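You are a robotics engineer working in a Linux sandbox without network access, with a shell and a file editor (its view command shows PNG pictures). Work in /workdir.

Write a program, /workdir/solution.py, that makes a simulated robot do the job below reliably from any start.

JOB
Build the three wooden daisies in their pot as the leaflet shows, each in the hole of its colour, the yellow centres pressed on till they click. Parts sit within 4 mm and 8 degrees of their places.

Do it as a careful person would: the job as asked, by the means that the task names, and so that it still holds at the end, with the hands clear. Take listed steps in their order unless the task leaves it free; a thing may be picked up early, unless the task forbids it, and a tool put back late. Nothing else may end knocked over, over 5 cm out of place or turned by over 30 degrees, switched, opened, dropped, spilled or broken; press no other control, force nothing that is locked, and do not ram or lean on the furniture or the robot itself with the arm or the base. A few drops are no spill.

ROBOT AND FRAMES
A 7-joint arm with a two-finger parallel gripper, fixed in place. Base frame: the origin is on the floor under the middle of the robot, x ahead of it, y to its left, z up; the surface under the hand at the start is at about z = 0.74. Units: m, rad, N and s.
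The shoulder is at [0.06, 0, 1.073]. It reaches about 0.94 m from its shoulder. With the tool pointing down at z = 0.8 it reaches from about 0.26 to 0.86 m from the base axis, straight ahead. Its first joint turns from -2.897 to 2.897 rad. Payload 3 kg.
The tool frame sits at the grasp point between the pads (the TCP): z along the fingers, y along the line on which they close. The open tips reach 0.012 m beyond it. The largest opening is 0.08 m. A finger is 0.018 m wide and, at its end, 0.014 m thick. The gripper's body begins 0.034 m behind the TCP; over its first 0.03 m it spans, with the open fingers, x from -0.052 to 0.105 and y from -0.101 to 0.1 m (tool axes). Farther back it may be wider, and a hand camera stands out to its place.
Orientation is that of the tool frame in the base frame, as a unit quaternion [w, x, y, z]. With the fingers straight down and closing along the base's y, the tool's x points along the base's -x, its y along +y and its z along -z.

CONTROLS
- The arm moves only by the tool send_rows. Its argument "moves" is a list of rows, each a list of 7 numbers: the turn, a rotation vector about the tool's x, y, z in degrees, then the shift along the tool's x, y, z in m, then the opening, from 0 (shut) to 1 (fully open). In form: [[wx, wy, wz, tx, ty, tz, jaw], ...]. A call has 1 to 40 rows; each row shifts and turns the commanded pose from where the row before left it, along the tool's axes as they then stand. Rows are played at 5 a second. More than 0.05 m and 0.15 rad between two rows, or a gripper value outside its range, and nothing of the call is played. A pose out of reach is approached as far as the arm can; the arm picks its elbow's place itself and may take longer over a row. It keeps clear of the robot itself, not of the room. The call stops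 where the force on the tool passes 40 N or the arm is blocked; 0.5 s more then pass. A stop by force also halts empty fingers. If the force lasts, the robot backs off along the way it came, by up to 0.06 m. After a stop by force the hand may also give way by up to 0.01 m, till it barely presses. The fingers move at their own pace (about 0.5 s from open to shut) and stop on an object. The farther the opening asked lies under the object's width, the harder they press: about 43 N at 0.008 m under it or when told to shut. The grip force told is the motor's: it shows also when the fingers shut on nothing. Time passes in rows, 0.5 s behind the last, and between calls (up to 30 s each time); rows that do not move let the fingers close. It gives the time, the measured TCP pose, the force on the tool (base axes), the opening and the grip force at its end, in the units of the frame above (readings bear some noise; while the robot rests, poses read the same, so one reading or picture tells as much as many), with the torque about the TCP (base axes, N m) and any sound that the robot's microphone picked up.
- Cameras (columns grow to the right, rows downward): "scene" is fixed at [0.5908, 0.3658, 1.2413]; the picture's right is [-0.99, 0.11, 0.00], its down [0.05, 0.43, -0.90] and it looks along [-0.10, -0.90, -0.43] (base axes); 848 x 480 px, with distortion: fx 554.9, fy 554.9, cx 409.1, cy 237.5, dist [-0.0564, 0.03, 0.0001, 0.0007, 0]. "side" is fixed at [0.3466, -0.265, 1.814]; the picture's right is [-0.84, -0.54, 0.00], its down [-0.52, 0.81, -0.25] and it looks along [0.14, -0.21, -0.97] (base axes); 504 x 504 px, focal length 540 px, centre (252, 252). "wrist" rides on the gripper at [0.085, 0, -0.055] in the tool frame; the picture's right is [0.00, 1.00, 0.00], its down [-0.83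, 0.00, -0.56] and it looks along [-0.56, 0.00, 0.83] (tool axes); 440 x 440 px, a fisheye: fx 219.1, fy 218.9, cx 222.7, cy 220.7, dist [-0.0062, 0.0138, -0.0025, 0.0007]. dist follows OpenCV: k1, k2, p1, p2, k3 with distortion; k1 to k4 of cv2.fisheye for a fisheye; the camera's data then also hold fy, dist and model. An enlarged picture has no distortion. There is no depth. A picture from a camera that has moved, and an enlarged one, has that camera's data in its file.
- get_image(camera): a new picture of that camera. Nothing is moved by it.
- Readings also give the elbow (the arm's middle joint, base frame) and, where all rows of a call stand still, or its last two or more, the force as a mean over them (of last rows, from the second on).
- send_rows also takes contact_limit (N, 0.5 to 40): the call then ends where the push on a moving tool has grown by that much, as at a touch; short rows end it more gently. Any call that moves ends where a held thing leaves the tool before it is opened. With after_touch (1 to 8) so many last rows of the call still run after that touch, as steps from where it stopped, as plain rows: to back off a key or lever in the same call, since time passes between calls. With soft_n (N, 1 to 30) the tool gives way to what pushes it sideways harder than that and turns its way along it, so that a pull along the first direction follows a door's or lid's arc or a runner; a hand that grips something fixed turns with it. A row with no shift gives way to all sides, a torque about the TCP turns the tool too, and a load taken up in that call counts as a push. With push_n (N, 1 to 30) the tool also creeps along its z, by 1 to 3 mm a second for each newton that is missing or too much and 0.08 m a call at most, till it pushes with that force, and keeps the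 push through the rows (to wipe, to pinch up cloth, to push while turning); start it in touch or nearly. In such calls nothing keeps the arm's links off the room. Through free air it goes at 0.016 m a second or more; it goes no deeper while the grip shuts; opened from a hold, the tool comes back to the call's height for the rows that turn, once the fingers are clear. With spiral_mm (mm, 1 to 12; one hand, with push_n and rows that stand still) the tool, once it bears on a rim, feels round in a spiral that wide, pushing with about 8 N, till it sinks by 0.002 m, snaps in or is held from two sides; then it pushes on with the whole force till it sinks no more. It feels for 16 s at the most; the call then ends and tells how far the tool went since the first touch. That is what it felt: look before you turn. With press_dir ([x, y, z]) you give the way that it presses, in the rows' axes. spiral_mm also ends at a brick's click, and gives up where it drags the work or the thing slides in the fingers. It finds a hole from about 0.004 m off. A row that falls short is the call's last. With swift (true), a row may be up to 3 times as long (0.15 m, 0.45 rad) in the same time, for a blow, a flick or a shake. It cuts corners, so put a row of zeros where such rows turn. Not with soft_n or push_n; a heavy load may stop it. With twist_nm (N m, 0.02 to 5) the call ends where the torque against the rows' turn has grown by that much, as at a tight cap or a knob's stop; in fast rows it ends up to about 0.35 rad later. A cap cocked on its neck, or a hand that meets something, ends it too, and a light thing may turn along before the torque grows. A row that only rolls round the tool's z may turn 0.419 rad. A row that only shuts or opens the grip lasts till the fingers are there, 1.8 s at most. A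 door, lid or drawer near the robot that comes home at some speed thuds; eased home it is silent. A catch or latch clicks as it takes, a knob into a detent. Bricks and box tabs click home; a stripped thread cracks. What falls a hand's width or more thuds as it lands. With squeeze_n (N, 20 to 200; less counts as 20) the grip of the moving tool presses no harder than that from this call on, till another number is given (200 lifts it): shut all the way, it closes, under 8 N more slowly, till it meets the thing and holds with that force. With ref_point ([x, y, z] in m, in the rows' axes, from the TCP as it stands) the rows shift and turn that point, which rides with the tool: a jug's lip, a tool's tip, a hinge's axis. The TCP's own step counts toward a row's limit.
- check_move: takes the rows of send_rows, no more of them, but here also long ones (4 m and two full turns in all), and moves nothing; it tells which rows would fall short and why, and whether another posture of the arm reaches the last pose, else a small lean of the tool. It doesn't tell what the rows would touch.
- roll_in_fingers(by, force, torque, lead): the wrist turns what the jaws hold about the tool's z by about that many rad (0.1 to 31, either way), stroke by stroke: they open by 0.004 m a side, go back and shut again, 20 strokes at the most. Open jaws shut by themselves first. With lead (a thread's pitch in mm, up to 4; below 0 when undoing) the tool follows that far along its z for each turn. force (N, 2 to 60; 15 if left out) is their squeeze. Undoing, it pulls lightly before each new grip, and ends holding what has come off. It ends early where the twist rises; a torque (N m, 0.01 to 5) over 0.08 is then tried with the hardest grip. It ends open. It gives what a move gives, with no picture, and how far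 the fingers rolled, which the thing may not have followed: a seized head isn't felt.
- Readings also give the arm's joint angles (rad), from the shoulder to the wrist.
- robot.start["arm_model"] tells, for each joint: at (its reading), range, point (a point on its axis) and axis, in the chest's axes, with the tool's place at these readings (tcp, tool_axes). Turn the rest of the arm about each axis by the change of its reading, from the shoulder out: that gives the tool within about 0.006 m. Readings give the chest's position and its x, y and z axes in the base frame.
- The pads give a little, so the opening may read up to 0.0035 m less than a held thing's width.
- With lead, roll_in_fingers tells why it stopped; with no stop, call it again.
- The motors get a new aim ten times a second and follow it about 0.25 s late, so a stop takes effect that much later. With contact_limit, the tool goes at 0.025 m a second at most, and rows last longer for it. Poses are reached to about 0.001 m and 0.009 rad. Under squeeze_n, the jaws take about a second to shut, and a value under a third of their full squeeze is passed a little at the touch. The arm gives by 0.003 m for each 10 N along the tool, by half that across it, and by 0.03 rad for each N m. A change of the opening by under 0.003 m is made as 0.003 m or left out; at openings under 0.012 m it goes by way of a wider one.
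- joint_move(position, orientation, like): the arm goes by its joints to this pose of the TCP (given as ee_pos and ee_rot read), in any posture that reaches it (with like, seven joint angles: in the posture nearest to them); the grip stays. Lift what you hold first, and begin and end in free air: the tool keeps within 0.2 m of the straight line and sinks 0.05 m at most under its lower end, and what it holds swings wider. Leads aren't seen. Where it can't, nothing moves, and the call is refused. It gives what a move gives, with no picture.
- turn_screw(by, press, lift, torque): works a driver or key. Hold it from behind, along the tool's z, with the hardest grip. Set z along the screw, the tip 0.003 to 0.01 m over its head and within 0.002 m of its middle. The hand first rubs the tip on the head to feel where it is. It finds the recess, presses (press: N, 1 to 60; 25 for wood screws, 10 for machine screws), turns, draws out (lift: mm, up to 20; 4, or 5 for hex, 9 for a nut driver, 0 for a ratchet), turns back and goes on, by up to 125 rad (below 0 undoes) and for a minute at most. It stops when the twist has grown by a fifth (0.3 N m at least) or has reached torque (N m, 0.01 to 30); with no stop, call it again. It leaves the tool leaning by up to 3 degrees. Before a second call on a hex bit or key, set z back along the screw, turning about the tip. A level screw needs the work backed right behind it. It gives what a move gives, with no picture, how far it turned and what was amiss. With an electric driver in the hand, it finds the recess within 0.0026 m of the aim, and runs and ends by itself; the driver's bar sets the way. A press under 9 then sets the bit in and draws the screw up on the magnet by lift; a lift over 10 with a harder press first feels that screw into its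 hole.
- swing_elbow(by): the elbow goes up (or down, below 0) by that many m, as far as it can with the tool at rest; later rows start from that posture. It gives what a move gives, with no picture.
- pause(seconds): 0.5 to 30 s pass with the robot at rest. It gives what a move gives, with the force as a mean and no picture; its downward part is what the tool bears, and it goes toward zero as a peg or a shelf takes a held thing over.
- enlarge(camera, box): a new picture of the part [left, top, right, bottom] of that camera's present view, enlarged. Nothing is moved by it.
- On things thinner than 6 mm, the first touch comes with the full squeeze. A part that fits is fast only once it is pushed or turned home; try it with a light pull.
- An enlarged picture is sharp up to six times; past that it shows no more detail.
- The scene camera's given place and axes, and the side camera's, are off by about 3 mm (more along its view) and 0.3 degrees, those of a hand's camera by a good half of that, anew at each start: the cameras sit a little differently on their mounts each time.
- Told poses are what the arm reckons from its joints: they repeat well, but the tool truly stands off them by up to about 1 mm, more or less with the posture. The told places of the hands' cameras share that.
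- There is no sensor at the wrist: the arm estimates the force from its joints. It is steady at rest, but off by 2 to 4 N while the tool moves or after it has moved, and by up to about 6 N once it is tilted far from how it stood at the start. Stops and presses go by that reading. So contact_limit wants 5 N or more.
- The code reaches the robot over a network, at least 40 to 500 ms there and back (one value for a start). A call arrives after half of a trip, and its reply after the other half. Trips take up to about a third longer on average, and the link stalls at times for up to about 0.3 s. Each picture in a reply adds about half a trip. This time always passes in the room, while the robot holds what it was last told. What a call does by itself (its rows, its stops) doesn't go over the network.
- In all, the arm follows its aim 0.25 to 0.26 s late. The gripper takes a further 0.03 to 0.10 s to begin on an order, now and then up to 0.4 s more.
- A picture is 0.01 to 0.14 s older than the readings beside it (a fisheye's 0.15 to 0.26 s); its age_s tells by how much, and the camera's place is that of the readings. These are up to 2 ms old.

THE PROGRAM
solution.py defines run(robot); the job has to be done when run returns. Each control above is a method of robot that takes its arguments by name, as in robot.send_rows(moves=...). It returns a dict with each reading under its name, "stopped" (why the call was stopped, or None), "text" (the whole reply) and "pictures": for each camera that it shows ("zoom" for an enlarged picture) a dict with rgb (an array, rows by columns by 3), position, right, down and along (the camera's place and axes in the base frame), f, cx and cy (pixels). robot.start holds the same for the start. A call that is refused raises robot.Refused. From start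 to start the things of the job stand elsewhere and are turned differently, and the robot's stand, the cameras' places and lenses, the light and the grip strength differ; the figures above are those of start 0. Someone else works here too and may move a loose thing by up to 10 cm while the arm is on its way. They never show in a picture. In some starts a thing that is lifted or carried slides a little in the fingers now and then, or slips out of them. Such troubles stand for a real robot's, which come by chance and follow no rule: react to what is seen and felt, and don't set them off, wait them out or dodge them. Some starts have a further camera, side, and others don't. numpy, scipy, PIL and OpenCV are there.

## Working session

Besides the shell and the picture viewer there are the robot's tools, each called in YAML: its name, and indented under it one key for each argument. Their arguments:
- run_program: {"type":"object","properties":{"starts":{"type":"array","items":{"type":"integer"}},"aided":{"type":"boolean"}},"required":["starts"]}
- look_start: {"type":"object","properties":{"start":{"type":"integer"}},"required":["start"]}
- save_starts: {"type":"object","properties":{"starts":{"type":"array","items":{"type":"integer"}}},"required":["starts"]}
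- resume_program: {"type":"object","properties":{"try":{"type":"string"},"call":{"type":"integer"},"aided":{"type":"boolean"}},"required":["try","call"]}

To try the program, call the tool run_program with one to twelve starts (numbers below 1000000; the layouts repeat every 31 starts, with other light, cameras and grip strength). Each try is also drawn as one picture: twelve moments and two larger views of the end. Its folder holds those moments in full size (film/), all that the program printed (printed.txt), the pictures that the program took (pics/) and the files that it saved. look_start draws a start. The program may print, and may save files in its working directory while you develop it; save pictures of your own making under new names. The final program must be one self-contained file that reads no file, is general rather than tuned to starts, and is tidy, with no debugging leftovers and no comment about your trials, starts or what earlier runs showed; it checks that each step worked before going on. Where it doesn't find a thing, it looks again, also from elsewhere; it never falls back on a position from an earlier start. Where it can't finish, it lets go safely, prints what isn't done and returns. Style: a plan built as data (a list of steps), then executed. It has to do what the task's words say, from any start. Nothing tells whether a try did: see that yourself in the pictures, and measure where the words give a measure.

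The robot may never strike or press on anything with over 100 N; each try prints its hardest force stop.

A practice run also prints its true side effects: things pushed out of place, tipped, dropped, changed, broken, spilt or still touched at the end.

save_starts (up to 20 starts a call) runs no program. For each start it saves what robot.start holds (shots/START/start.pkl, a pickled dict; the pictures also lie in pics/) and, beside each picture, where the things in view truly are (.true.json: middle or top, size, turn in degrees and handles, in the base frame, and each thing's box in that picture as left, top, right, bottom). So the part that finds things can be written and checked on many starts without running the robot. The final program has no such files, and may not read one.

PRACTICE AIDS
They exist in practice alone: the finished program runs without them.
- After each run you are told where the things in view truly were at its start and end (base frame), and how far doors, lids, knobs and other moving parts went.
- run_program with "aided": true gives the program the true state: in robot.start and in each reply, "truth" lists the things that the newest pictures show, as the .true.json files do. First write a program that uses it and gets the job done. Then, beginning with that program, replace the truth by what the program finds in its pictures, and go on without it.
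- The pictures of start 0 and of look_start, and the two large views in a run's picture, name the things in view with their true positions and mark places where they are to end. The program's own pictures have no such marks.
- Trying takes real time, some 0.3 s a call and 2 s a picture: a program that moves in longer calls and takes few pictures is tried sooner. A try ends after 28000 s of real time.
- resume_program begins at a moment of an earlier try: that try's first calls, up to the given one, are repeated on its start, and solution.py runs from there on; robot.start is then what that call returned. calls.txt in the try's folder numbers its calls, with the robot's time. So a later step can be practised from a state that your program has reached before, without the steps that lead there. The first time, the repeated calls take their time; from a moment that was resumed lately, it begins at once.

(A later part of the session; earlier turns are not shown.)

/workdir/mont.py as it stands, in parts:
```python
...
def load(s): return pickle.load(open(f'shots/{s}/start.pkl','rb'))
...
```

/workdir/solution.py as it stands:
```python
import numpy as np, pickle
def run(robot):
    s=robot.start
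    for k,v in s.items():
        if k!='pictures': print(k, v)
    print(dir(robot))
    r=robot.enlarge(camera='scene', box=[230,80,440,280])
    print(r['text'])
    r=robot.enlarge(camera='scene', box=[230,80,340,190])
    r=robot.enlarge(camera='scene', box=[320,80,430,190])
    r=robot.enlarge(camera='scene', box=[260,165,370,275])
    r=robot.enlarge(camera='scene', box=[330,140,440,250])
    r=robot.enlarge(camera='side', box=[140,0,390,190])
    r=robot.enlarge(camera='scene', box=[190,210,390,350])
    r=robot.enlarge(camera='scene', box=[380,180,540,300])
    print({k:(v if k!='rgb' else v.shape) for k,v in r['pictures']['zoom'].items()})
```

View /tmp/m_scene0.png

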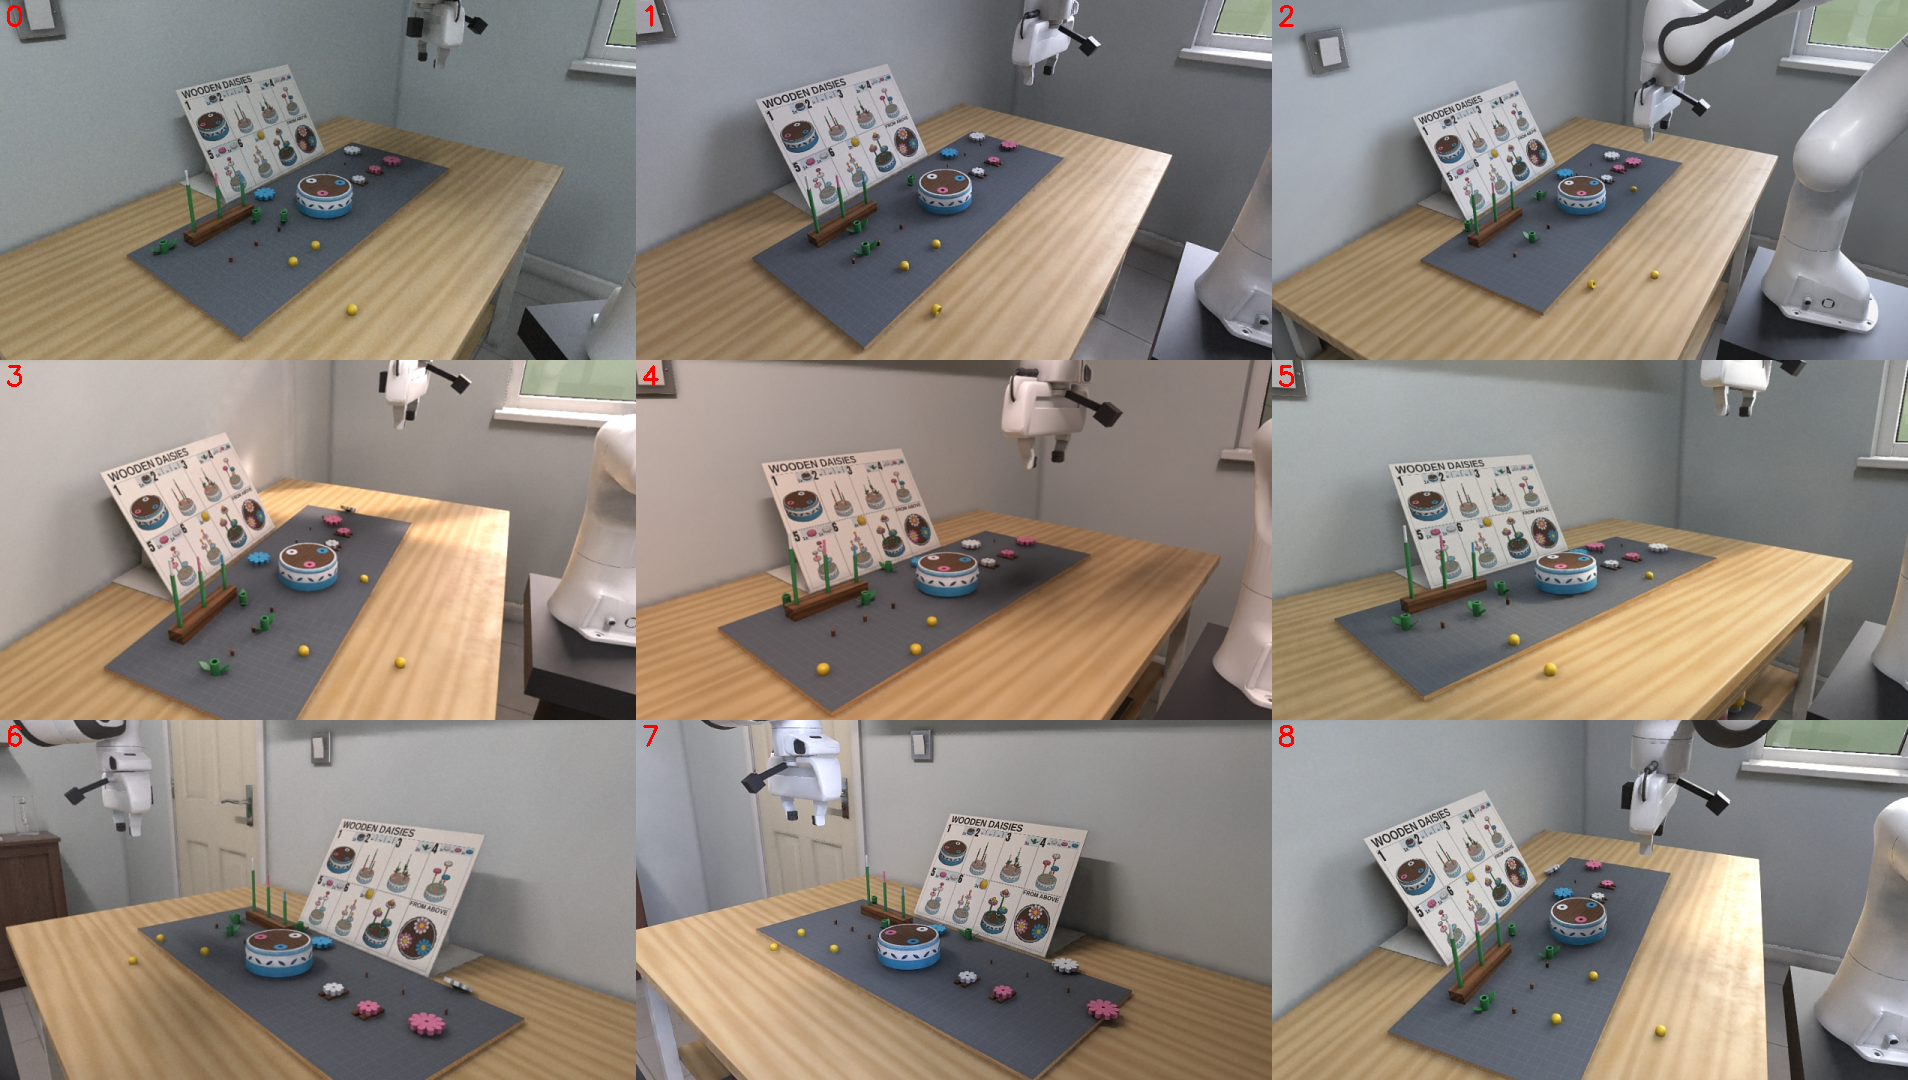

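View /tmp/m_side0.png

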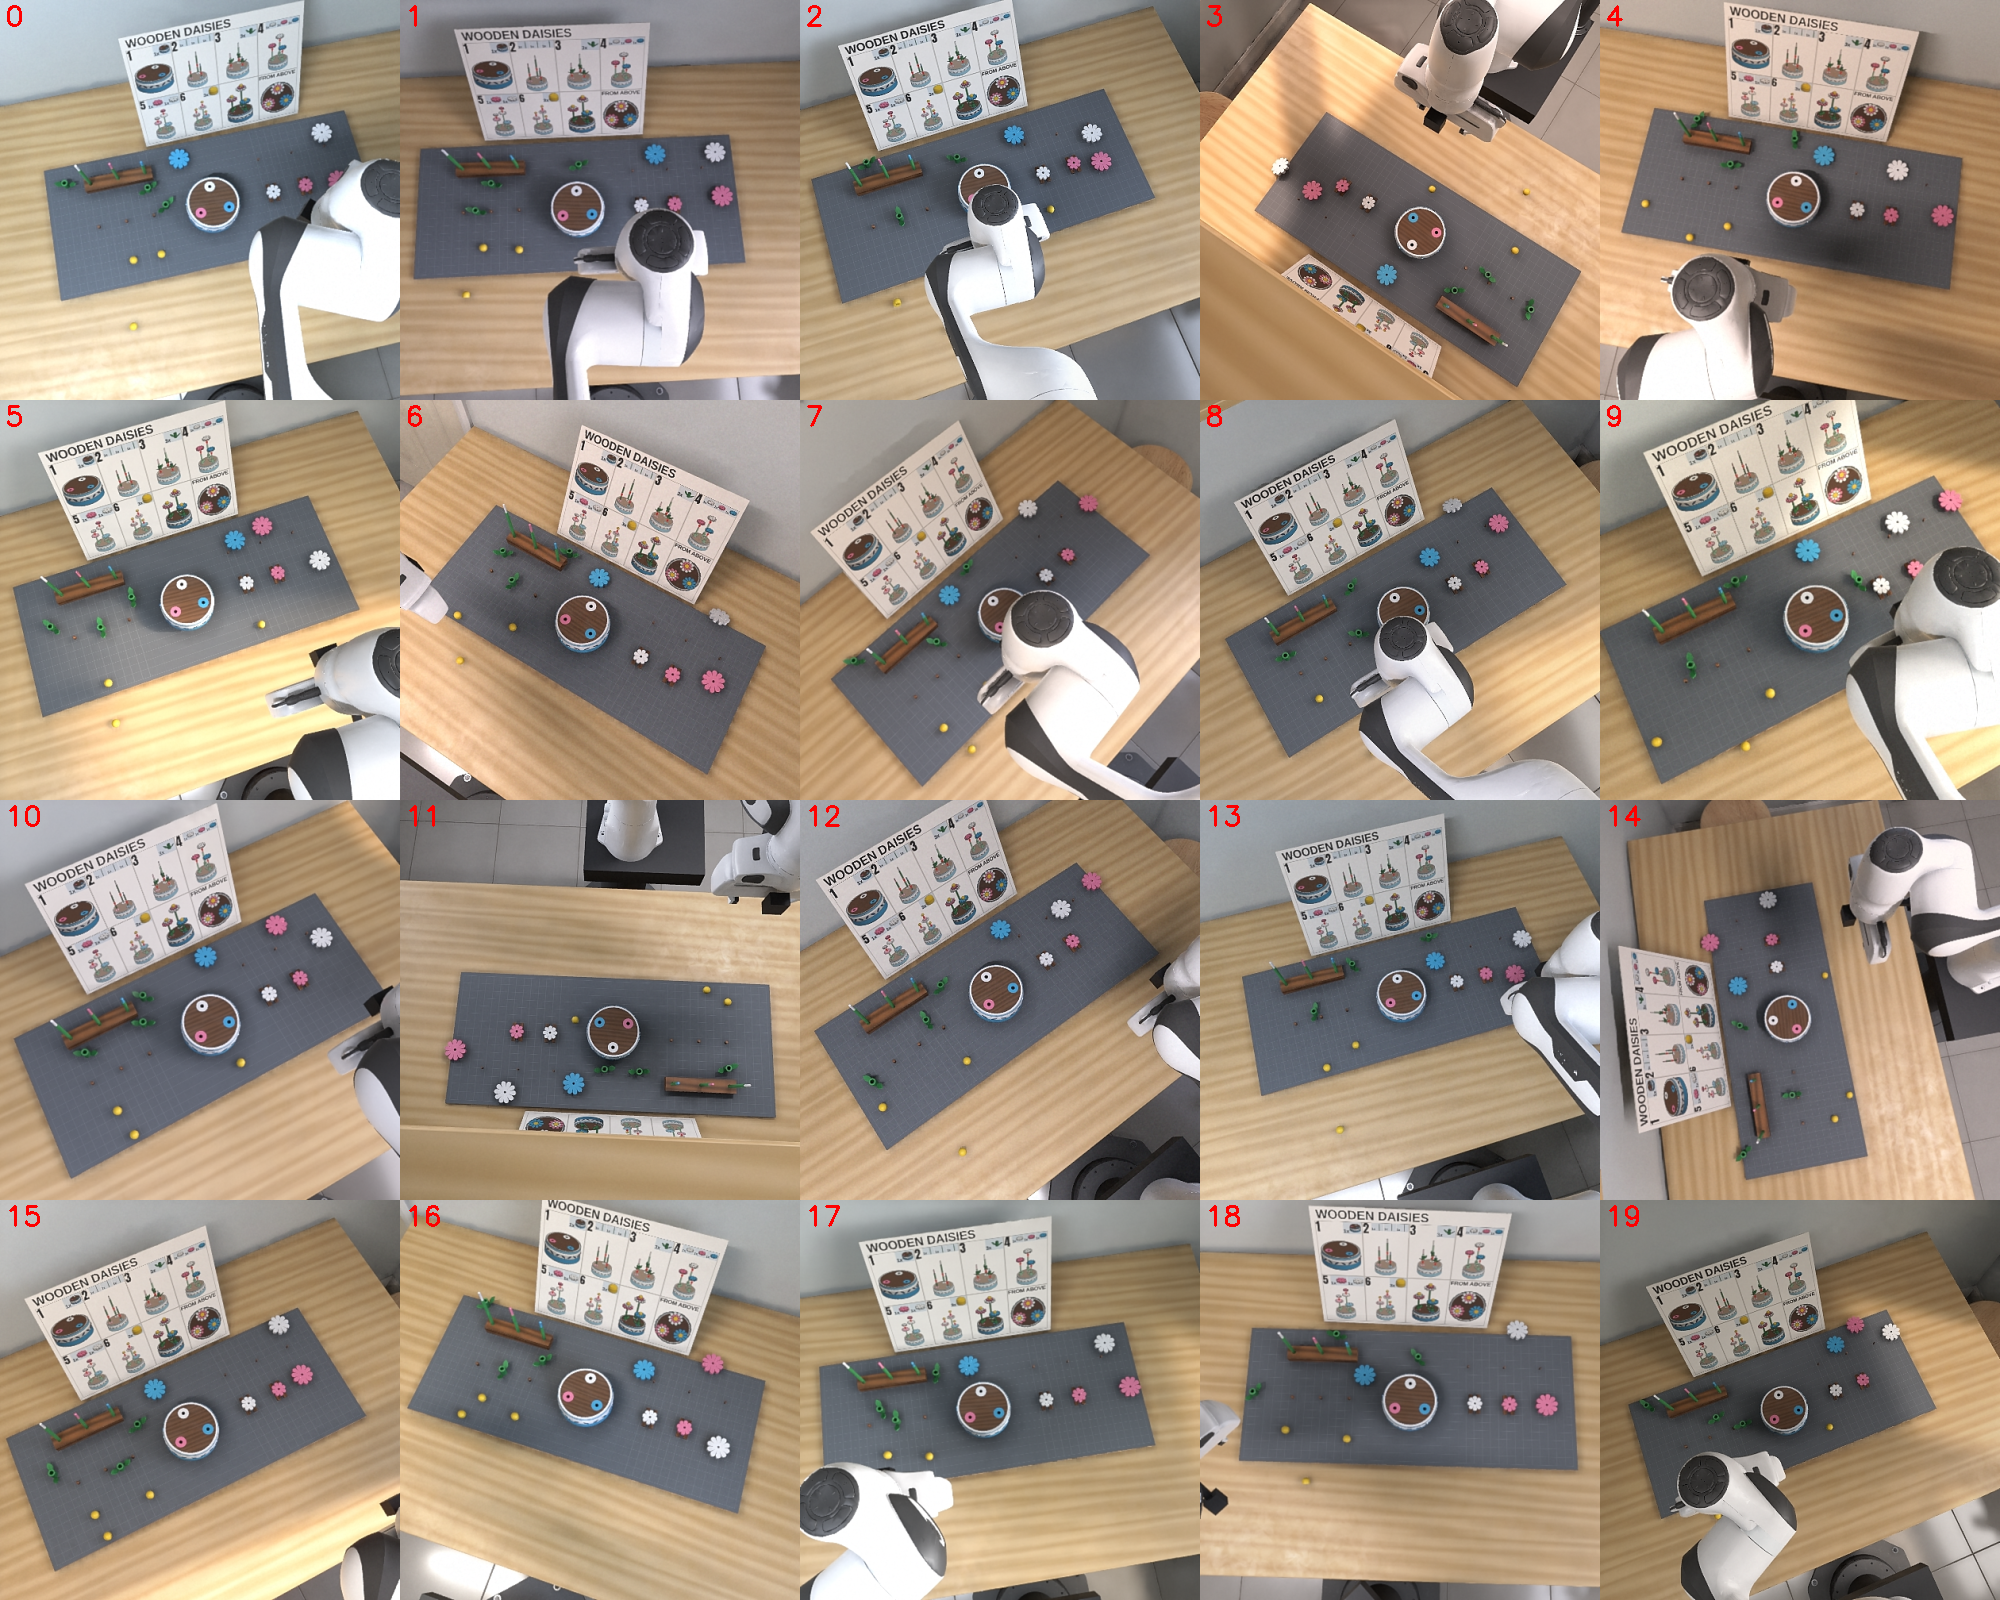

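```bash
cd /workdir; cat > tab.py <<'E'
import pickle, numpy as np, json, glob, sys
def truth(s):
    T=[]
    for f in sorted(glob.glob(f'shots/{s}/pics/*.true.json')):
        for t in json.load(open(f))['things']:
            if not any(u['name']==t['name'] and u['centre']==t['centre'] for u in T): T.append(t)
    return T
if __name__=='__main__':
  for s in list(range(20))+[31,32,33]:
    T=truth(s)
    b=[t for t in T if t['name']=='daisy work board'][0]
    a=np.radians(b['yaw']); R=np.array([[np.cos(a),np.sin(a)],[-np.sin(a),np.cos(a)]])
    print('---',s,'board',b['centre'][:2],b['yaw'],b['foot_top_z'],len(T))
    out=[]
    for t in sorted(T,key=lambda t:t['name']):
        if t is b: continue
        p=R@(np.array(t['centre'][:2])-b['centre'][:2])
        n=''.join(w[:2] for w in t['name'].split())
        if s>1 and s<31 and ('stem' in t['name'] or 'small' in t['name']) and t['tilt']==0: continue
        out.append(f"{n}({p[0]*1000:.0f},{p[1]*1000:.0f},{(t['foot_top_z'][0]-b['foot_top_z'][0])*1000:.0f} y{(t['yaw']-b['yaw']+180)%360-180:.0f}"+(f" TILT{t['tilt']}" if t['tilt'] else '')+f" r{np.hypot(t['centre'][0]-.06,t['centre'][1])*100:.0f})")
    print(' '.join(out))
E
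python3 tab.py
```

```text
--- 0 board [0.474, -0.516] -135.0 [0.74, 0.773] 16
dace(-150,-110,9 y0 r55) dace(-220,-110,9 y0 r57) dace(-249,-264,0 y18 r43) dapo(-0,-20,9 y0 r64) lablbl(-58,123,9 y-17 r78) lapibl(332,-22,9 y52 r75) lawhbl(326,115,9 y-41 r87) lesl(-151,60,9 y-155 r72) lesl(-115,7,9 y-144 r67) lesl(-355,116,9 y-13 r82) lost(-290,100,13 y0 r79) mest(-220,100,13 y0 r77) shst(-150,100,13 y0 r76) smpibl(245,-15,15 y0 r72) smwhbl(161,-15,15 y0 r68)
--- 1 board [0.7, 0.07] -90.0 [0.74, 0.773] 16
dace(-150,-110,9 y0 r57) dace(-239,-101,9 y-63 r62) dace(-281,-212,0 y-2 TILT90 r55) dapo(-0,-20,9 y0 r62) lablbl(206,120,9 y58 r77) lapibl(367,-0,9 y-97 r71) lawhbl(362,118,9 y175 r81) lesl(6,99,9 y22 r74) lesl(-217,59,9 y-10 r76) lesl(-255,-9,9 y-15 r71) lost(-290,100,13 y0 r82) mest(-220,100,13 y0 r79) shst(-150,100,13 y0 r77) smpibl(245,-15,15 y0 r65) smwhbl(160,-15,15 y0 r63)
--- 2 board [0.65, -0.08] -90.0 [0.74, 0.773] 16
dace(144,-112,9 y43 r53) dace(-286,-209,-6 y163 TILT112 r43) dace(-185,-312,0 y73 r30) dapo(-0,-20,9 y0 r58) lablbl(126,112,9 y-112 r73) lapibl(314,-34,9 y-3 r68) lawhbl(322,49,9 y117 r75) lesl(-37,95,9 y151 r69) lesl(-220,-10,9 y90 r60) lesl(-261,158,9 y-161 r77)
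--- 3 board [0.65, 0.12] -90.0 [0.74, 0.773] 16
dace(37,-141,9 y-38 r46) dace(-235,-120,9 y121 r59) dace(-183,-278,0 y-25 r43) dapo(-0,-20,9 y0 r58) lablbl(14,117,9 y-56 r71) lapibl(306,40,9 y7 r66) lawhbl(419,32,-5 y86 TILT27 r69) lesl(-153,55,9 y33 r70) lesl(-204,-25,9 y-11 r65) lesl(-339,-10,9 y106 r74)
--- 4 board [0.65, 0.07] -90.0 [0.74, 0.773] 16
dace(-150,-110,9 y0 r53) dace(-236,-153,9 y-64 r53) dace(-365,-89,9 y6 r66) dapo(-0,-20,9 y0 r57) lablbl(56,110,9 y53 r70) lapibl(371,6,9 y-29 r67) lawhbl(247,104,9 y-132 r72) lesl(-25,139,9 y102 r74) lesl(-173,44,9 y8 r68) lesl(-283,149,9 y66 r82)Traceback (most recent call last):
  File "/workdir/tab.py", line 11, in <module>
    b=[t for t in T if t['name']=='daisy work board'][0]
      ~~~~~~~~~~~~~~~~~~~~~~~~~~~~~~~~~~~~~~~~~~~~~~~^^^
IndexError: list index out of range
```

```bash
cd /workdir; python3 - <<'E'
import re
s=open('tab.py').read()
s=s.replace("""    b=[t for t in T if t['name']=='daisy work board'][0]
    a=np.radians(b['yaw']);""","""    b=[t for t in T if t['name']=='daisy pot'][0]
    a=np.radians(b['yaw']);""").replace("if t is b: continue","if t is b or 'board' in t['name']: continue").replace("list(range(20))+[31,32,33]","list(range(2,20))+[31,32,33]").replace("or 'small' in t['name'])","or 'small' in t['name']) and s<31")
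open('tab.py','w').write(s)
E
python3 tab.py; python3 - <<'E'
import pickle,glob
for s in range(31,51):
    d=pickle.load(open(f'/workdir/shots/{s}/start.pkl','rb')); print(s,[(k,v['rgb'].shape[:2],round(v['f']),v.get('model')) for k,v in d['pictures'].items()], d['ee_pos'])
E
```

```text
--- 2 board [0.63, -0.08] -90.0 [0.749, 0.805] 16
dace(144,-92,0 y43 r53) dace(-286,-189,-15 y163 TILT112 r43) dace(-185,-292,-9 y73 r30) lablbl(126,132,0 y-112 r73) lapibl(314,-14,0 y-3 r68) lawhbl(322,69,0 y117 r75) lesl(-37,115,0 y151 r69) lesl(-220,10,0 y90 r60) lesl(-261,178,0 y-161 r77)
--- 3 board [0.63, 0.12] -90.0 [0.749, 0.805] 16
dace(37,-121,0 y-38 r46) dace(-235,-100,0 y121 r59) dace(-183,-258,-9 y-25 r43) lablbl(14,137,0 y-56 r71) lapibl(306,60,0 y7 r66) lawhbl(419,52,-14 y86 TILT27 r69) lesl(-153,75,0 y33 r70) lesl(-204,-5,0 y-11 r65) lesl(-339,10,0 y106 r74)
--- 4 board [0.63, 0.07] -90.0 [0.749, 0.805] 16
dace(-150,-90,0 y0 r53) dace(-236,-133,0 y-64 r53) dace(-365,-69,0 y6 r66) lablbl(56,130,0 y53 r70) lapibl(371,26,0 y-29 r67) lawhbl(247,124,0 y-132 r72) lesl(-25,159,0 y102 r74) lesl(-173,64,0 y8 r68) lesl(-283,169,0 y66 r82)
31 [('scene', (480, 848), 602, 'radial'), ('wrist', (440, 440), 219, 'fisheye'), ('side', (504, 504), 458, None)] [0.5253, -0.0301, 1.0825]
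32 [('scene', (480, 848), 520, 'radial'), ('wrist', (440, 440), 219, 'fisheye'), ('side', (504, 504), 514, None)] [0.3957, 0.1094, 1.063]
33 [('scene', (480, 848), 623, 'radial'), ('wrist', (440, 440), 219, 'fisheye'), ('side', (504, 504), 544, None)] [0.443, 0.2708, 1.0402]
34 [('scene', (480, 848), 601, 'radial'), ('wrist', (440, 440), 219, 'fisheye'), ('side', (504, 504), 548, None)] [0.4293, -0.1738, 1.0777]
35 [('scene', (480, 848), 540, 'radial'), ('wrist', (440, 440), 219, 'fisheye'), ('side', (504, 504), 555, None)] [0.4364, 0.2114, 1.012]
36 [('scene', (480, 848), 623, 'radial'), ('wrist', (440, 440), 219, 'fisheye'), ('side', (504, 504), 526, None)] [0.3662, -0.1681, 1.0714]
37 [('scene', (480, 848), 611, 'radial'), ('wrist', (440, 440), 219, 'fisheye'), ('side', (504, 504), 527, None)] [0.4257, 0.1803, 1.0568]
38 [('scene', (480, 848), 583, 'radial'), ('wrist', (440, 440), 219, 'fisheye'), ('side', (504, 504), 591, None)] [0.4055, -0.0601, 1.1063]
39 [('scene', (480, 848), 538, 'radial'), ('wrist', (440, 440), 219, 'fisheye'), ('side', (504, 504), 692, None)] [0.5393, -0.0907, 1.0734]
40 [('scene', (480, 848), 623, 'radial'), ('wrist', (440, 440), 219, 'fisheye'), ('side', (504, 504), 592, None)] [0.4698, 0.1215, 1.0122]
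41 [('scene', (480, 848), 558, 'radial'), ('wrist', (440, 440), 219, 'fisheye'), ('side', (504, 504), 509, None)] [0.4371, -0.0958, 1.046]
42 [('scene', (480, 848), 521, 'radial'), ('wrist', (440, 440), 219, 'fisheye'), ('side', (504, 504), 541, None)] [0.4269, -0.0778, 1.0166]
43 [('scene', (480, 848), 600, 'radial'), ('wrist', (440, 440), 219, 'fisheye'), ('side', (504, 504), 591, None)] [0.3599, 0.4289, 1.0573]
44 [('scene', (480, 848), 623, 'radial'), ('wrist', (440, 440), 219, 'fisheye'), ('side', (504, 504), 674, None)] [0.4493, 0.0802, 1.0565]
45 [('scene', (480, 848), 580, 'radial'), ('wrist', (440, 440), 219, 'fisheye'), ('side', (504, 504), 457, None)] [0.4033, 0.2696, 1.0911]
46 [('scene', (480, 848), 623, 'radial'), ('wrist', (440, 440), 219, 'fisheye'), ('side', (504, 504), 559, None)] [0.4164, 0.1157, 1.015]
47 [('scene', (480, 848), 623, 'radial'), ('wrist', (440, 440), 219, 'fisheye'), ('side', (504, 504), 558, None)] [0.4182, 0.2463, 1.0769]
48 [('scene', (480, 848), 606, 'radial'), ('wrist', (440, 440), 219, 'fisheye'), ('side', (504, 504), 522, None)] [0.3645, 0.3202, 1.0636]
49 [('scene', (480, 848), 623, 'radial'), ('wrist', (440, 440), 219, 'fisheye'), ('side', (504, 504), 550, None)] [0.4321, -0.1051, 1.0346]
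50 [('scene', (480, 848), 568, 'radial'), ('wrist', (440, 440), 219, 'fisheye'), ('side', (504, 504), 509, None)] [0.4432, -0.2936, 1.032]Traceback (most recent call last):
  File "/workdir/tab.py", line 11, in <module>
    b=[t for t in T if t['name']=='daisy pot'][0]
      ~~~~~~~~~~~~~~~~~~~~~~~~~~~~~~~~~~~~~~~~^^^
IndexError: list index out of range
```

```bash
cd /workdir; cat shots/5/pics/000_scene.true.json | cut -c1-1500; echo; python3 - <<'E'
from tab import truth
for s in list(range(20))+list(range(31,51)):
    T=truth(s); print(s,len(T), sorted(set(t['name'] for t in T))[:3])
E
```

```text
{"time_s": 0.0, "things": [{"name": "short stem", "centre": [0.8, 0.27, 0.804], "size": [0.008, 0.008, 0.102], "yaw": -90.0, "tilt": 0, "foot_top_z": [0.753, 0.855], "box": [265, 243, 274, 294]}, {"name": "leaf sleeve", "centre": [0.74, 0.247, 0.762], "size": [0.056, 0.015, 0.026], "yaw": -5.0, "tilt": 0, "foot_top_z": [0.749, 0.775], "box": [296, 295, 317, 314]}, {"name": "large blue bloom", "centre": [0.805, -0.052, 0.756], "size": [0.054, 0.051, 0.014], "yaw": -136.0, "tilt": 0, "foot_top_z": [0.749, 0.763], "box": [395, 252, 423, 260]}, {"name": "medium stem", "centre": [0.8, 0.34, 0.818], "size": [0.008, 0.008, 0.13], "yaw": -90.0, "tilt": 0, "foot_top_z": [0.753, 0.883], "box": [223, 232, 234, 305]}, {"name": "leaf sleeve", "centre": [0.69, 0.34, 0.762], "size": [0.056, 0.015, 0.026], "yaw": 0.0, "tilt": 0, "foot_top_z": [0.749, 0.775], "box": [260, 321, 286, 343]}, {"name": "large pink bloom", "centre": [0.82, -0.134, 0.756], "size": [0.054, 0.051, 0.014], "yaw": 17.0, "tilt": 0, "foot_top_z": [0.749, 0.763], "box": [418, 243, 443, 254]}, {"name": "small white bloom", "centre": [0.685, -0.04, 0.759], "size": [0.036, 0.036, 0.008], "yaw": -90.0, "tilt": 0, "foot_top_z":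 [0.755, 0.763], "box": [442, 267, 462, 277]}, {"name": "long stem", "centre": [0.8, 0.41, 0.833], "size": [0.008, 0.008, 0.16], "yaw": -90.0, "tilt": 0, "foot_top_z": [0.753, 0.913], "box": [174, 221, 190, 319]}, {"name": "leaf sleeve", "centre": [0.731, 0.456, 0.762], "size": [0.056, 0.015, 0.026], "yaw

0 16 ['daisy centre', 'daisy pot', 'daisy work board']
1 16 ['daisy centre', 'daisy pot', 'daisy work board']
2 16 ['daisy centre', 'daisy pot', 'daisy work board']
3 16 ['daisy centre', 'daisy pot', 'daisy work board']
4 16 ['daisy centre', 'daisy pot', 'daisy work board']
5 14 ['daisy centre', 'large blue bloom', 'large pink bloom']
6 16 ['daisy centre', 'daisy pot', 'daisy work board']
7 16 ['daisy centre', 'daisy pot', 'daisy work board']
8 16 ['daisy centre', 'daisy pot', 'daisy work board']
9 16 ['daisy centre', 'daisy pot', 'daisy work board']
10 15 ['daisy centre', 'daisy pot', 'large blue bloom']
11 14 ['daisy centre', 'large blue bloom', 'large pink bloom']
12 16 ['daisy centre', 'daisy pot', 'daisy work board']
13 16 ['daisy centre', 'daisy pot', 'daisy work board']
14 16 ['daisy centre', 'daisy pot', 'daisy work board']
15 14 ['daisy centre', 'large blue bloom', 'large pink bloom']
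16 14 ['daisy centre', 'large blue bloom', 'large pink bloom']
17 16 ['daisy centre', 'daisy pot', 'daisy work board']
18 14 ['daisy centre', 'large blue bloom', 'large pink bloom']
19 16 ['daisy centre', 'daisy pot', 'daisy work board']
31 14 ['daisy centre', 'large blue bloom', 'large pink bloom']
32 16 ['daisy centre', 'daisy pot', 'daisy work board']
33 14 ['daisy centre', 'large blue bloom', 'large pink bloom']
34 14 ['daisy centre', 'large blue bloom', 'large pink bloom']
35 16 ['daisy centre', 'daisy pot', 'daisy work board']
36 14 ['daisy centre', 'large blue bloom', 'large pink bloom']
37 16 ['daisy centre', 'daisy pot', 'daisy work board']
38 15 ['daisy centre', 'daisy pot', 'large blue bloom']
39 16 ['daisy centre', 'daisy pot', 'daisy work board']
40 16 ['daisy centre', 'daisy pot', 'daisy work board']
41 16 ['daisy centre', 'daisy pot', 'daisy work board']
42 16 ['daisy centre', 'daisy pot', 'daisy work board']
43 14 ['daisy centre', 'large blue bloom', 'large pink bloom']
44 16 ['daisy centre', 'daisy pot', 'daisy work board']
45 15 ['daisy centre', 'daisy pot', 'large blue bloom']
46 16 ['daisy centre', 'daisy pot', 'daisy work board']
47 14 ['daisy centre', 'large blue bloom', 'large pink bloom']
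48 14 ['daisy centre', 'large blue bloom', 'large pink bloom']
49 14 ['daisy centre', 'large blue bloom', 'large pink bloom']
50 14 ['daisy centre', 'large blue bloom', 'large pink bloom']
```

```bash
cd /workdir; cat > tab.py <<'E'
import pickle, numpy as np, json, glob, sys
def truth(s):
    T=[]
    for f in sorted(glob.glob(f'shots/{s}/pics/*.true.json')):
        for t in json.load(open(f))['things']:
            if not any(u['name']==t['name'] and u['centre']==t['centre'] for u in T): T.append(t)
    return T
if __name__=='__main__':
  for s in list(range(20))+[31,32,33]:
    T=truth(s)
    b=[t for t in T if t['name']=='medium stem'][0]
    a=np.radians(b['yaw']); R=np.array([[np.cos(a),np.sin(a)],[-np.sin(a),np.cos(a)]])
    o=np.array(b['centre'][:2])-R.T@np.array([-.22,.1])
    print('-',s,'board',o.round(3),b['yaw'],end=': ')
    out=[]
    for t in sorted(T,key=lambda t:t['name']):
        if 'board' in t['name']: continue
        p=R@(np.array(t['centre'][:2])-o)
        n=''.join(w[:2] for w in t['name'].split())
        if ('stem' in t['name'] or 'small' in t['name'] or 'pot' in t['name']) and t['tilt']==0 and t['yaw']==b['yaw'] and s not in (5,18): continue
        out.append(f"{n}({p[0]*1000:.0f},{p[1]*1000:.0f},{(t['foot_top_z'][0]-.74)*1000:.0f} y{(t['yaw']-b['yaw']+180)%360-180:.0f}"+(f" TILT{t['tilt']}" if t['tilt'] else '')+f" r{np.hypot(t['centre'][0]-.06,t['centre'][1])*100:.0f})")
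    print(' '.join(out))
E
python3 tab.py | tail -n +6
```

```text
- 5 board [0.7  0.12] -90.0: dace(158,-127,9 y-141 r51) dace(-241,-143,9 y0 r61) dace(-251,-238,0 y-180 r55) lablbl(172,105,9 y-46 r75) lapibl(254,120,9 y107 r77) lawhbl(360,-18,9 y171 r67) lesl(-127,40,9 y85 r72) lesl(-220,-10,9 y90 r72) lesl(-336,31,9 y-57 r81) lost(-290,100,13 y0 r85) mest(-220,100,13 y0 r81) shst(-150,100,13 y0 r79) smpibl(245,-15,15 y0 r64) smwhbl(160,-15,15 y0 r63)
- 6 board [ 0.65 -0.03] -90.0: dace(-150,-110,9 y0 r49) dace(-212,-244,0 y22 r39) dace(-287,-155,9 y-166 r51) lablbl(-34,115,9 y170 r71) lapibl(334,19,9 y107 r71) lawhbl(279,177,-10 y36 TILT28 r83) lesl(-139,137,9 y10 r74) lesl(-220,-10,9 y90 r61) lesl(-291,48,9 y-152 r69)
- 7 board [ 0.7  -0.08] -90.0: dace(-150,-110,9 y0 r53) dace(-277,-190,0 y-42 r49) dace(-290,-110,9 y0 r57) lablbl(-58,123,9 y138 r76) lapibl(406,52,9 y-13 r85) lawhbl(273,161,9 y-9 r88) lesl(-165,51,9 y121 r70) lesl(25,147,9 y14 r79) lesl(-339,157,9 y-44 r84)
- 8 board [ 0.65 -0.08] -90.0: dace(-150,-110,9 y0 r49) dace(-234,-262,0 y-134 r36) dace(-282,-88,9 y2 r54) lablbl(145,80,9 y0 r71) lapibl(356,65,9 y-132 r79) lawhbl(282,176,-10 y-153 TILT29 r85) lesl(-73,116,9 y30 r71) lesl(-119,-1,9 y145 r59) lesl(-300,44,9 y170 r67)
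- 9 board [ 0.65 -0.08] -90.0: dace(-150,-110,9 y0 r49) dace(-238,-179,0 y31 r44) dace(-387,-94,9 y159 r58) lablbl(59,129,9 y-64 r73) lapibl(401,92,9 y113 r83) lawhbl(267,99,9 y116 r77) lesl(-112,134,9 y-1 r72) lesl(121,16,9 y92 r64) lesl(-267,11,9 y-103 r63)
- 10 board [ 0.7  -0.03] -90.0: dace(22,-124,9 y-96 r52) dace(-255,-152,9 y-97 r54) dace(-266,-90,9 y41 r60) lablbl(73,139,9 y179 r79) lapibl(268,132,9 y88 r83) lawhbl(348,51,9 y-33 r79) lesl(-131,59,9 y-28 r71) lesl(-104,117,9 y-47 r76) lesl(-275,56,9 y-27 r74)
- 11 board [ 0.65 -0.03] -90.0: dace(98,-52,9 y52 r55) dace(-296,-116,9 y57 r54) dace(-242,-146,9 y-94 r49) lablbl(93,109,9 y-77 r71) lapibl(396,38,9 y-8 r76) lawhbl(261,137,9 y-75 r78) lesl(-68,73,9 y4 r66) lesl(18,71,9 y10 r66) lesl(-289,56,9 y21 r70)
- 12 board [0.7  0.02] -90.0: dace(-150,-110,9 y0 r56) dace(-275,-272,0 y70 r47) dace(-367,-85,9 y169 r68) lablbl(115,121,9 y171 r77) lapibl(399,94,9 y-114 r83) lawhbl(279,76,9 y63 r76) lesl(-174,26,9 y88 r69) lesl(-97,80,9 y21 r73) lesl(-354,-26,9 y-65 r72)
- 13 board [0.65 0.07] -90.0: dace(-150,-110,9 y0 r53) dace(-235,-147,9 y140 r54) dace(-238,-303,0 y44 r42) lablbl(122,61,9 y119 r65) lapibl(322,-38,9 y-176 r61) lawhbl(382,59,9 y168 r72) lesl(126,136,9 y-179 r73) lesl(-104,111,9 y115 r72) lesl(-234,5,9 y71 r67)
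- 14 board [0.65 0.07] -90.0: dace(110,-150,9 y-112 r44) dace(-239,-152,9 y177 r54) dace(-295,-99,9 y-155 r61) lablbl(124,106,9 y40 r70) lapibl(269,167,9 y78 r78) lawhbl(371,-25,9 y-144 r64) lesl(7,117,9 y56 r71) lesl(-209,5,9 y-92 r66) lesl(-338,162,9 y-57 r86)
- 15 board [ 0.7  -0.08] -90.0: dace(-150,-110,9 y0 r53) dace(-274,-152,9 y-55 r53) dace(-282,-96,9 y104 r58) lablbl(-32,121,9 y97 r76) lapibl(317,-7,9 y-166 r75) lawhbl(334,142,9 y70 r88) lesl(-185,-22,9 y-168 r63) lesl(-108,54,9 y-162 r69) lesl(-334,34,9 y-88 r72)
- 16 board [0.7  0.02] -90.0: dace(-150,-110,9 y0 r56) dace(-244,-90,9 y165 r61) dace(-274,-144,9 y65 r58) lablbl(113,100,9 y135 r75) lapibl(272,169,9 y-155 r85) lawhbl(332,-37,9 y137 r68) lesl(-135,46,9 y-130 r70) lesl(-220,-10,9 y90 r67) lesl(-335,157,9 y-127 r87)
- 17 board [0.65 0.07] -90.0: dace(-150,-110,9 y0 r53) dace(-251,-91,9 y-102 r59) dace(-211,-227,0 y-2 r46) lablbl(-21,106,9 y-112 r70) lapibl(378,-14,9 y-49 r65) lawhbl(340,113,9 y-129 r75) lesl(-107,97,9 y-103 r71) lesl(-220,-10,9 y90 r65) lesl(-256,24,9 y-75 r70)
- 18 board [ 0.403 -0.516] -135.0: dace(-150,-110,9 y0 r50) dace(-244,-213,-4 y6 TILT90 r41) dace(-301,-92,9 y68 r55) lablbl(-113,50,9 y-104 r66) lapibl(336,-13,9 y-63 r75) lawhbl(271,181,-5 y-17 TILT11 r88) lesl(18,98,9 y129 r72) lesl(-188,152,9 y165 r76) lesl(-384,-2,9 y53 r66) lost(-290,101,13 y0 r73) mest(-220,100,13 y0 r71) shst(-150,101,13 y0 r71) smpibl(245,-15,15 y0 r70) smwhbl(160,-15,15 y0 r66)
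- 19 board [0.7  0.07] -90.0: dace(102,-106,9 y-89 r53) dace(-268,-216,0 y167 r54) dace(-270,-145,9 y7 r60) lablbl(214,116,9 y-108 r77) lapibl(295,154,9 y-102 r83) lawhbl(385,92,9 y-37 r80) lesl(-121,-11,9 y1 r66) lesl(-184,34,9 y17 r72) lesl(-355,139,9 y122 r89)
- 31 board [ 0.474 -0.516] -135.0: dace(-150,-110,9 y0 r55) dace(-219,-110,9 y0 r57) dace(-249,-264,0 y18 r43) lablbl(-58,123,9 y-18 r78) lapibl(332,-22,9 y52 r75) lawhbl(327,115,9 y-42 r87) lesl(-151,60,9 y-155 r72) lesl(-115,7,9 y-144 r67) lesl(-355,116,9 y-13 r82)
- 32 board [0.7  0.07] -90.0: dace(-150,-110,9 y0 r57) dace(-239,-101,9 y-63 r62) dace(-281,-212,0 y-2 TILT90 r55) lablbl(206,120,9 y58 r77) lapibl(367,-0,9 y-97 r71) lawhbl(362,118,9 y175 r81) lesl(6,99,9 y22 r74) lesl(-217,59,9 y-10 r76) lesl(-255,-9,9 y-15 r71)
- 33 board [ 0.65 -0.08] -90.0: dace(144,-112,9 y43 r53) dace(-286,-209,-6 y163 TILT112 r43) dace(-185,-312,0 y73 r30) lablbl(126,112,9 y-112 r73) lapibl(314,-34,9 y-3 r68) lawhbl(322,49,9 y117 r75) lesl(-37,95,9 y151 r69) lesl(-220,-10,9 y90 r60) lesl(-261,158,9 y-161 r77)
```

```bash
cd /workdir; mkdir -p dev; cat > dev/base.py <<'E'
import numpy as np, cv2, pickle, time, os, sys
from scipy.spatial.transform import Rotation as Rot
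np.set_printoptions(precision=4,suppress=True,linewidth=160)
def rot_of(q): return Rot.from_quat([q[1],q[2],q[3],q[0]]).as_matrix()
def quat_of(R):
    q=Rot.from_matrix(R).as_quat(); return [float(q[3]),float(q[0]),float(q[1]),float(q[2])]
def tool_rot(yaw,tilt=0.):
    """yaw: heading of -x (away from camera). tilt>0: tip leans along heading (camera goes down)."""
    D=np.diag([-1.,1,-1])
    return Rot.from_euler('z',yaw).as_matrix()@Rot.from_euler('y',-tilt).as_matrix()@D
class A:
    def __init__(s,robot):
        s.r=robot; s.last=robot.start; s.jaw=1.0; s.log=[]
    @property
    def p(s): return np.array(s.last['ee_pos'])
    @property
    def R(s): return rot_of(s.last['ee_rot'])
    def rows(s,p,R,step=0.045,ang=0.14):
        p0,R0=s.p,s.R
        w=Rot.from_matrix(R0.T@R).as_rotvec()
        n=int(max(1,np.ceil(np.linalg.norm(p-p0)/step),np.ceil(np.linalg.norm(w)/ang)))
        out=[];Rc=R0
        for i in range(n):
            out.append([*np.degrees(w/n),*(Rc.T@(p-p0)/n),s.jaw]); Rc=Rc@Rot.from_rotvec(w/n).as_matrix()
        return [[float(x) for x in r] for r in out]
    def go(s,p,R=None,step=0.045,**kw):
        p=np.array(p,float); R=s.R if R is None else R
        rows=s.rows(p,R,step)
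        for i in range(0,len(rows),40):
            t=time.time(); s.last=s.r.send_rows(moves=rows[i:i+40],**kw)
        print('go',p,'err mm',(s.p-p)*1000,'deg',np.degrees(Rot.from_matrix(s.R@R.T).as_rotvec()),s.last['stopped'],'F',s.last['ft_force'],list(s.last.get('pictures',{})),'t',s.last['clock'],round(time.time()-t,1))
        return s.last
    def grip(s,j,**kw):
        s.jaw=j; s.last=s.r.send_rows(moves=[[0,0,0,0,0,0,j]],**kw); print('grip',j,s.last['opening'],s.last['finger_force'])
    def zoom(s,cam,P,half):
        c=s.r.start['pictures'][cam] if cam!='wrist' else s.wrist()
        u,v=project(c,np.array(P,float))
        H,W=s.r.start['pictures'][cam]['rgb'].shape[:2]
        hx=half*W/H
        b=[int(max(0,u-hx)),int(max(0,v-half)),int(min(W,u+hx)),int(min(H,v+half))]
        r=s.r.enlarge(camera=cam,box=b); return r['pictures']['zoom']
    def wrist(s):
        c=dict(s.r.start['pictures']['wrist']); R0=rot_of(s.r.start['ee_rot']); p0=np.array(s.r.start['ee_pos'])
        M=s.R@R0.T
        c['position']=s.p+M@(c['position']-p0)
        for k in('right','down','along'): c[k]=M@c[k]
        return c
def project(c,P):
    q=(P-c['position'])@np.array([c['right'],c['down'],c['along']]).T
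    if c.get('model')=='fisheye':
        r=np.hypot(q[...,0],q[...,1])+1e-12; th=np.arctan2(r,q[...,2]); k=c['dist']
        d=th*(1+k[0]*th**2+k[1]*th**4+k[2]*th**6+k[3]*th**8); x=q[...,0]/r*d; y=q[...,1]/r*d
    else:
        x=q[...,0]/q[...,2]; y=q[...,1]/q[...,2]
        if 'dist' in c:
            k=c['dist']; r2=x*x+y*y; g=1+k[0]*r2+k[1]*r2*r2; x,y=x*g,y*g
    return np.stack([c['cx']+c['f']*x,c['cy']+c.get('fy',c['f'])*y],-1)
def tr(r,name): return [t for t in r['truth'] if t['name']==name]
E
cat > dev/e1.py <<'E'
def run(robot):
    print(os.getcwd(), os.path.exists('/workdir/dev'))
    a=A(robot)
    sc=robot.start['pictures']['scene']
    P=np.array([0.55,0.15,0.95])
    h=np.arctan2(*(P-sc['position'])[[1,0]])
    print(h)
    a.go(P+[0,0,0.1],tool_rot(h+np.pi/2)); 
    r=a.go(P,tool_rot(h+np.pi/2)); print(r['text'])
    r=a.go(P,tool_rot(h+np.pi/2))
    a.zoom('scene',P+[0,0,0.06],100)
    a.go(P,tool_rot(h))
    a.zoom('scene',P+[0,0,0.06],100)
    a.grip(0.2)
    a.zoom('scene',P+[0,0,0.02],40)
    t=time.time(); r=robot.get_image(camera='wrist'); print(time.time()-t, r['text'], list(r))
    t=time.time(); z=a.zoom('wrist',a.p,80); print(time.time()-t,{k:(v if k!='rgb' else v.shape) for k,v in z.items()})
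    a.go([0.72,0.14,1.0],tool_rot(0,0.3))
    r=robot.get_image(camera='wrist')
    for b in ([120,120,320,320],[220,200,320,300]):
        r=robot.enlarge(camera='wrist',box=b); print(r['text'],{k:(v if k!='rgb' else v.shape) for k,v in r['pictures']['zoom'].items()})
    for y in (0.27,0.2,0.1,0.0):
        for x,z in((0.93,0.92),(0.89,0.82)):
            a.zoom('wrist',[x,y,z],40)
E
cat dev/base.py dev/e1.py > solution.py
```

```text
(no output)
```

run_program:
  starts: [1]

```text
start 1: the program ran to its end; ended at 16 s after 22 calls; force stops 0; side effects: none; picture: runs/004_start1/film.png
truly, at the start (base frame, m): short stem middle [0.8, 0.22, 0.804], turned -90.0 degrees; leaf sleeve middle [0.799, 0.064, 0.762], turned -68.0 degrees; large blue bloom middle [0.82, -0.136, 0.756], turned -32.0 degrees; medium stem middle [0.8, 0.29, 0.818], turned -90.0 degrees; leaf sleeve middle [0.759, 0.287, 0.762], turned -100.0 degrees; large pink bloom middle [0.7, -0.297, 0.756], turned 173.0 degrees; small white bloom middle [0.685, -0.09, 0.759], turned -90.0 degrees; long stem middle [0.8, 0.36, 0.833], turned -90.0 degrees; leaf sleeve middle [0.691, 0.325, 0.762], turned -105.0 degrees; large white bloom middle [0.818, -0.292, 0.756], turned 85.0 degrees; small pink bloom middle [0.685, -0.175, 0.759], turned -90.0 degrees; daisy centre middle [0.59, 0.22, 0.756], turned -90.0 degrees; daisy centre middle [0.599, 0.309, 0.756], turned -153.0 degrees; daisy centre middle [0.488, 0.351, 0.749], turned -92.0 degrees; daisy pot middle [0.68, 0.07, 0.777], turned -90.0 degrees; daisy work board middle [0.7, 0.07, 0.756], turned -90.0 degrees
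truly, at the end (base frame, m): short stem middle [0.8, 0.22, 0.804], turned -90.0 degrees; leaf sleeve middle [0.799, 0.064, 0.762], turned -68.0 degrees; large blue bloom middle [0.82, -0.136, 0.756], turned -32.0 degrees; medium stem middle [0.8, 0.29, 0.818], turned -90.0 degrees; leaf sleeve middle [0.759, 0.287, 0.762], turned -100.0 degrees; large pink bloom middle [0.7, -0.297, 0.756], turned 173.0 degrees; small white bloom middle [0.685, -0.09, 0.759], turned -90.0 degrees; long stem middle [0.8, 0.36, 0.833], turned -90.0 degrees; leaf sleeve middle [0.691, 0.325, 0.762], turned -105.0 degrees; large white bloom middle [0.818, -0.292, 0.756], turned 85.0 degrees; small pink bloom middle [0.685, -0.175, 0.759], turned -90.0 degrees; daisy centre middle [0.59, 0.22, 0.756], turned -90.0 degrees; daisy centre middle [0.599, 0.309, 0.756], turned -153.0 degrees; daisy centre middle [0.488, 0.351, 0.749], turned -92.0 degrees; daisy pot middle [0.68, 0.07, 0.777], turned -90.0 degrees; daisy work board middle [0.7, 0.07, 0.756], turned -90.0 degrees
/workdir/runs/004_start1 True
-1.0114569286971704
go [0.55 0.15 1.05] err mm [-0.2 -0.2  0.1] deg [-0.0316  0.1102  0.0004] None F [-1.8, 0.5, 0.1] [] t 1.9 1.0
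go [0.55 0.15 0.95] err mm [0.8 0.1 0. ] deg [0.0785 0.1418 0.0004] None F [-0.4, -0.7, 1.4] [] t 3.2 0.7
clock: 3.2
ee_pos: [0.5508, 0.1501, 0.95]
ee_rot: [-0.001, -0.276, 0.961, 0.001]
ft_force: [-0.4, -0.7, 1.4]
wrist_torque: [-0.12, -0.08, -0.11]
opening: 0.08
finger_force: 0.1
joint angles: [0.157, 0.07, 0.14, 2.325, -0.012, 0.75, -0.253]
elbow: [0.1601, 0.028, 1.3829]
joints allow a turn about the tool's z of: [2.269, -3.316]
chest position: [-0.0002, -0.0001, 1.0732]
chest axes: [[1.0, 0.0, 0.0001], [0.0, 1.0, 0.0], [-0.0001, 0.0, 1.0]]
go [0.55 0.15 0.95] err mm [-0.7 -0.5 -0.9] deg [-0.0469 -0.2518 -0.1413] None F [0.2, 1.1, 0.9] [] t 4.1 0.5
go [0.55 0.15 0.95] err mm [0.5 0.3 0.8] deg [-0.0555 -0.1003  0.1548] None F [-1.2, -1.2, 1.7] [] t 7.6 1.5
grip 0.2 0.0159 0.1
0.5761537551879883 taken ['stopped', 'text', 'taken', 'pictures']
0.5091907978057861 {'position': array([0.5052, 0.2221, 1.0061]), 'right': array([0.846 , 0.5333, 0.0007]), 'down': array([ 0.4402, -0.6992,  0.5633]), 'along': array([ 0.3009, -0.4763, -0.8262]), 'f': 448.8, 'cx': 221.9, 'cy': -13.1, 'age_s': 0.158, 'rgb': (440, 440, 3)}
go [0.72 0.14 1.  ] err mm [0.5 0.3 0.5] deg [ 0.079  -0.0597  0.2437] None F [-1.1, 1.1, 1.3] [] t 12.3 1.1
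1.87 times; it has an f, cx and cy of its own {'position': array([0.6223, 0.1402, 1.0281]), 'right': array([-0.0044,  1.    ,  0.0009]), 'down': array([0.6221, 0.0021, 0.783 ]), 'along': array([ 0.783 ,  0.004 , -0.6221]), 'f': 410.6, 'cx': 226.7, 'cy': 221.6, 'age_s': 0.169, 'rgb': (440, 440, 3)}
3.91 times; it has an f, cx and cy of its own {'position': array([0.6222, 0.1402, 1.0282]), 'right': array([-0.0042,  1.    ,  0.001 ]), 'down': array([0.6221, 0.0019, 0.783 ]), 'along': array([ 0.783 ,  0.0039, -0.6221]), 'f': 857.5, 'cx': 10.9, 'cy': 88.5, 'age_s': 0.17, 'rgb': (440, 440, 3)}
```

```bash
cd /workdir; ls runs/004_start1/pics/*.png | xargs -n1 basename | tr '\n' ' '; cat > mt.py <<'E'
import sys, cv2, numpy as np
# mt.py out ncol size files...
out,n,w=sys.argv[1],int(sys.argv[2]),int(sys.argv[3]); ims=[]
for f in sys.argv[4:]:
    im=cv2.imread(f); h=int(round(im.shape[0]*w/im.shape[1])); im=cv2.resize(im,(w,h),interpolation=cv2.INTER_AREA if w<im.shape[1] else cv2.INTER_CUBIC)
    cv2.putText(im,f.split('/')[-1][:-4],(3,14),0,0.45,(0,0,255),1); ims.append(im)
H=max(i.shape[0] for i in ims); ims=[np.pad(i,((0,H-i.shape[0]),(0,0),(0,0))) for i in ims]
while len(ims)%n: ims.append(np.zeros_like(ims[0]))
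cv2.imwrite(out,np.vstack([np.hstack(ims[i:i+n]) for i in range(0,len(ims),n)]))
E
P=runs/004_start1/pics; python3 mt.py /tmp/a.png 2 848 $P/00[1-3]_zoom.png;  python3 mt.py /tmp/b.png 4 440 $P/00[4-9]*.png $P/01*.png
```

```text
000_scene.png 000_side.png 000_wrist.png 004_zoom.png 007_zoom.png 009_zoom.png 010_wrist.png 011_zoom.png 013_wrist.png 014_zoom.png 016_zoom.png 017_zoom.png 018_zoom.png 019_zoom.png 020_zoom.png 021_zoom.png 022_zoom.png 023_zoom.png 024_zoom.png [ WARN:0@0.008] global loadsave.cpp:275 findDecoder imread_('runs/004_start1/pics/00[1-3]_zoom.png'): can't open/read file: check file path/integrity
Traceback (most recent call last):
  File "/workdir/mt.py", line 5, in <module>
    im=cv2.imread(f); h=int(round(im.shape[0]*w/im.shape[1])); im=cv2.resize(im,(w,h),interpolation=cv2.INTER_AREA if w<im.shape[1] else cv2.INTER_CUBIC)
                                  ^^^^^^^^
AttributeError: 'NoneType' object has no attribute 'shape'
```

View /tmp/a.png

```text
The path /tmp/a.png does not exist. Please provide a valid path.
```

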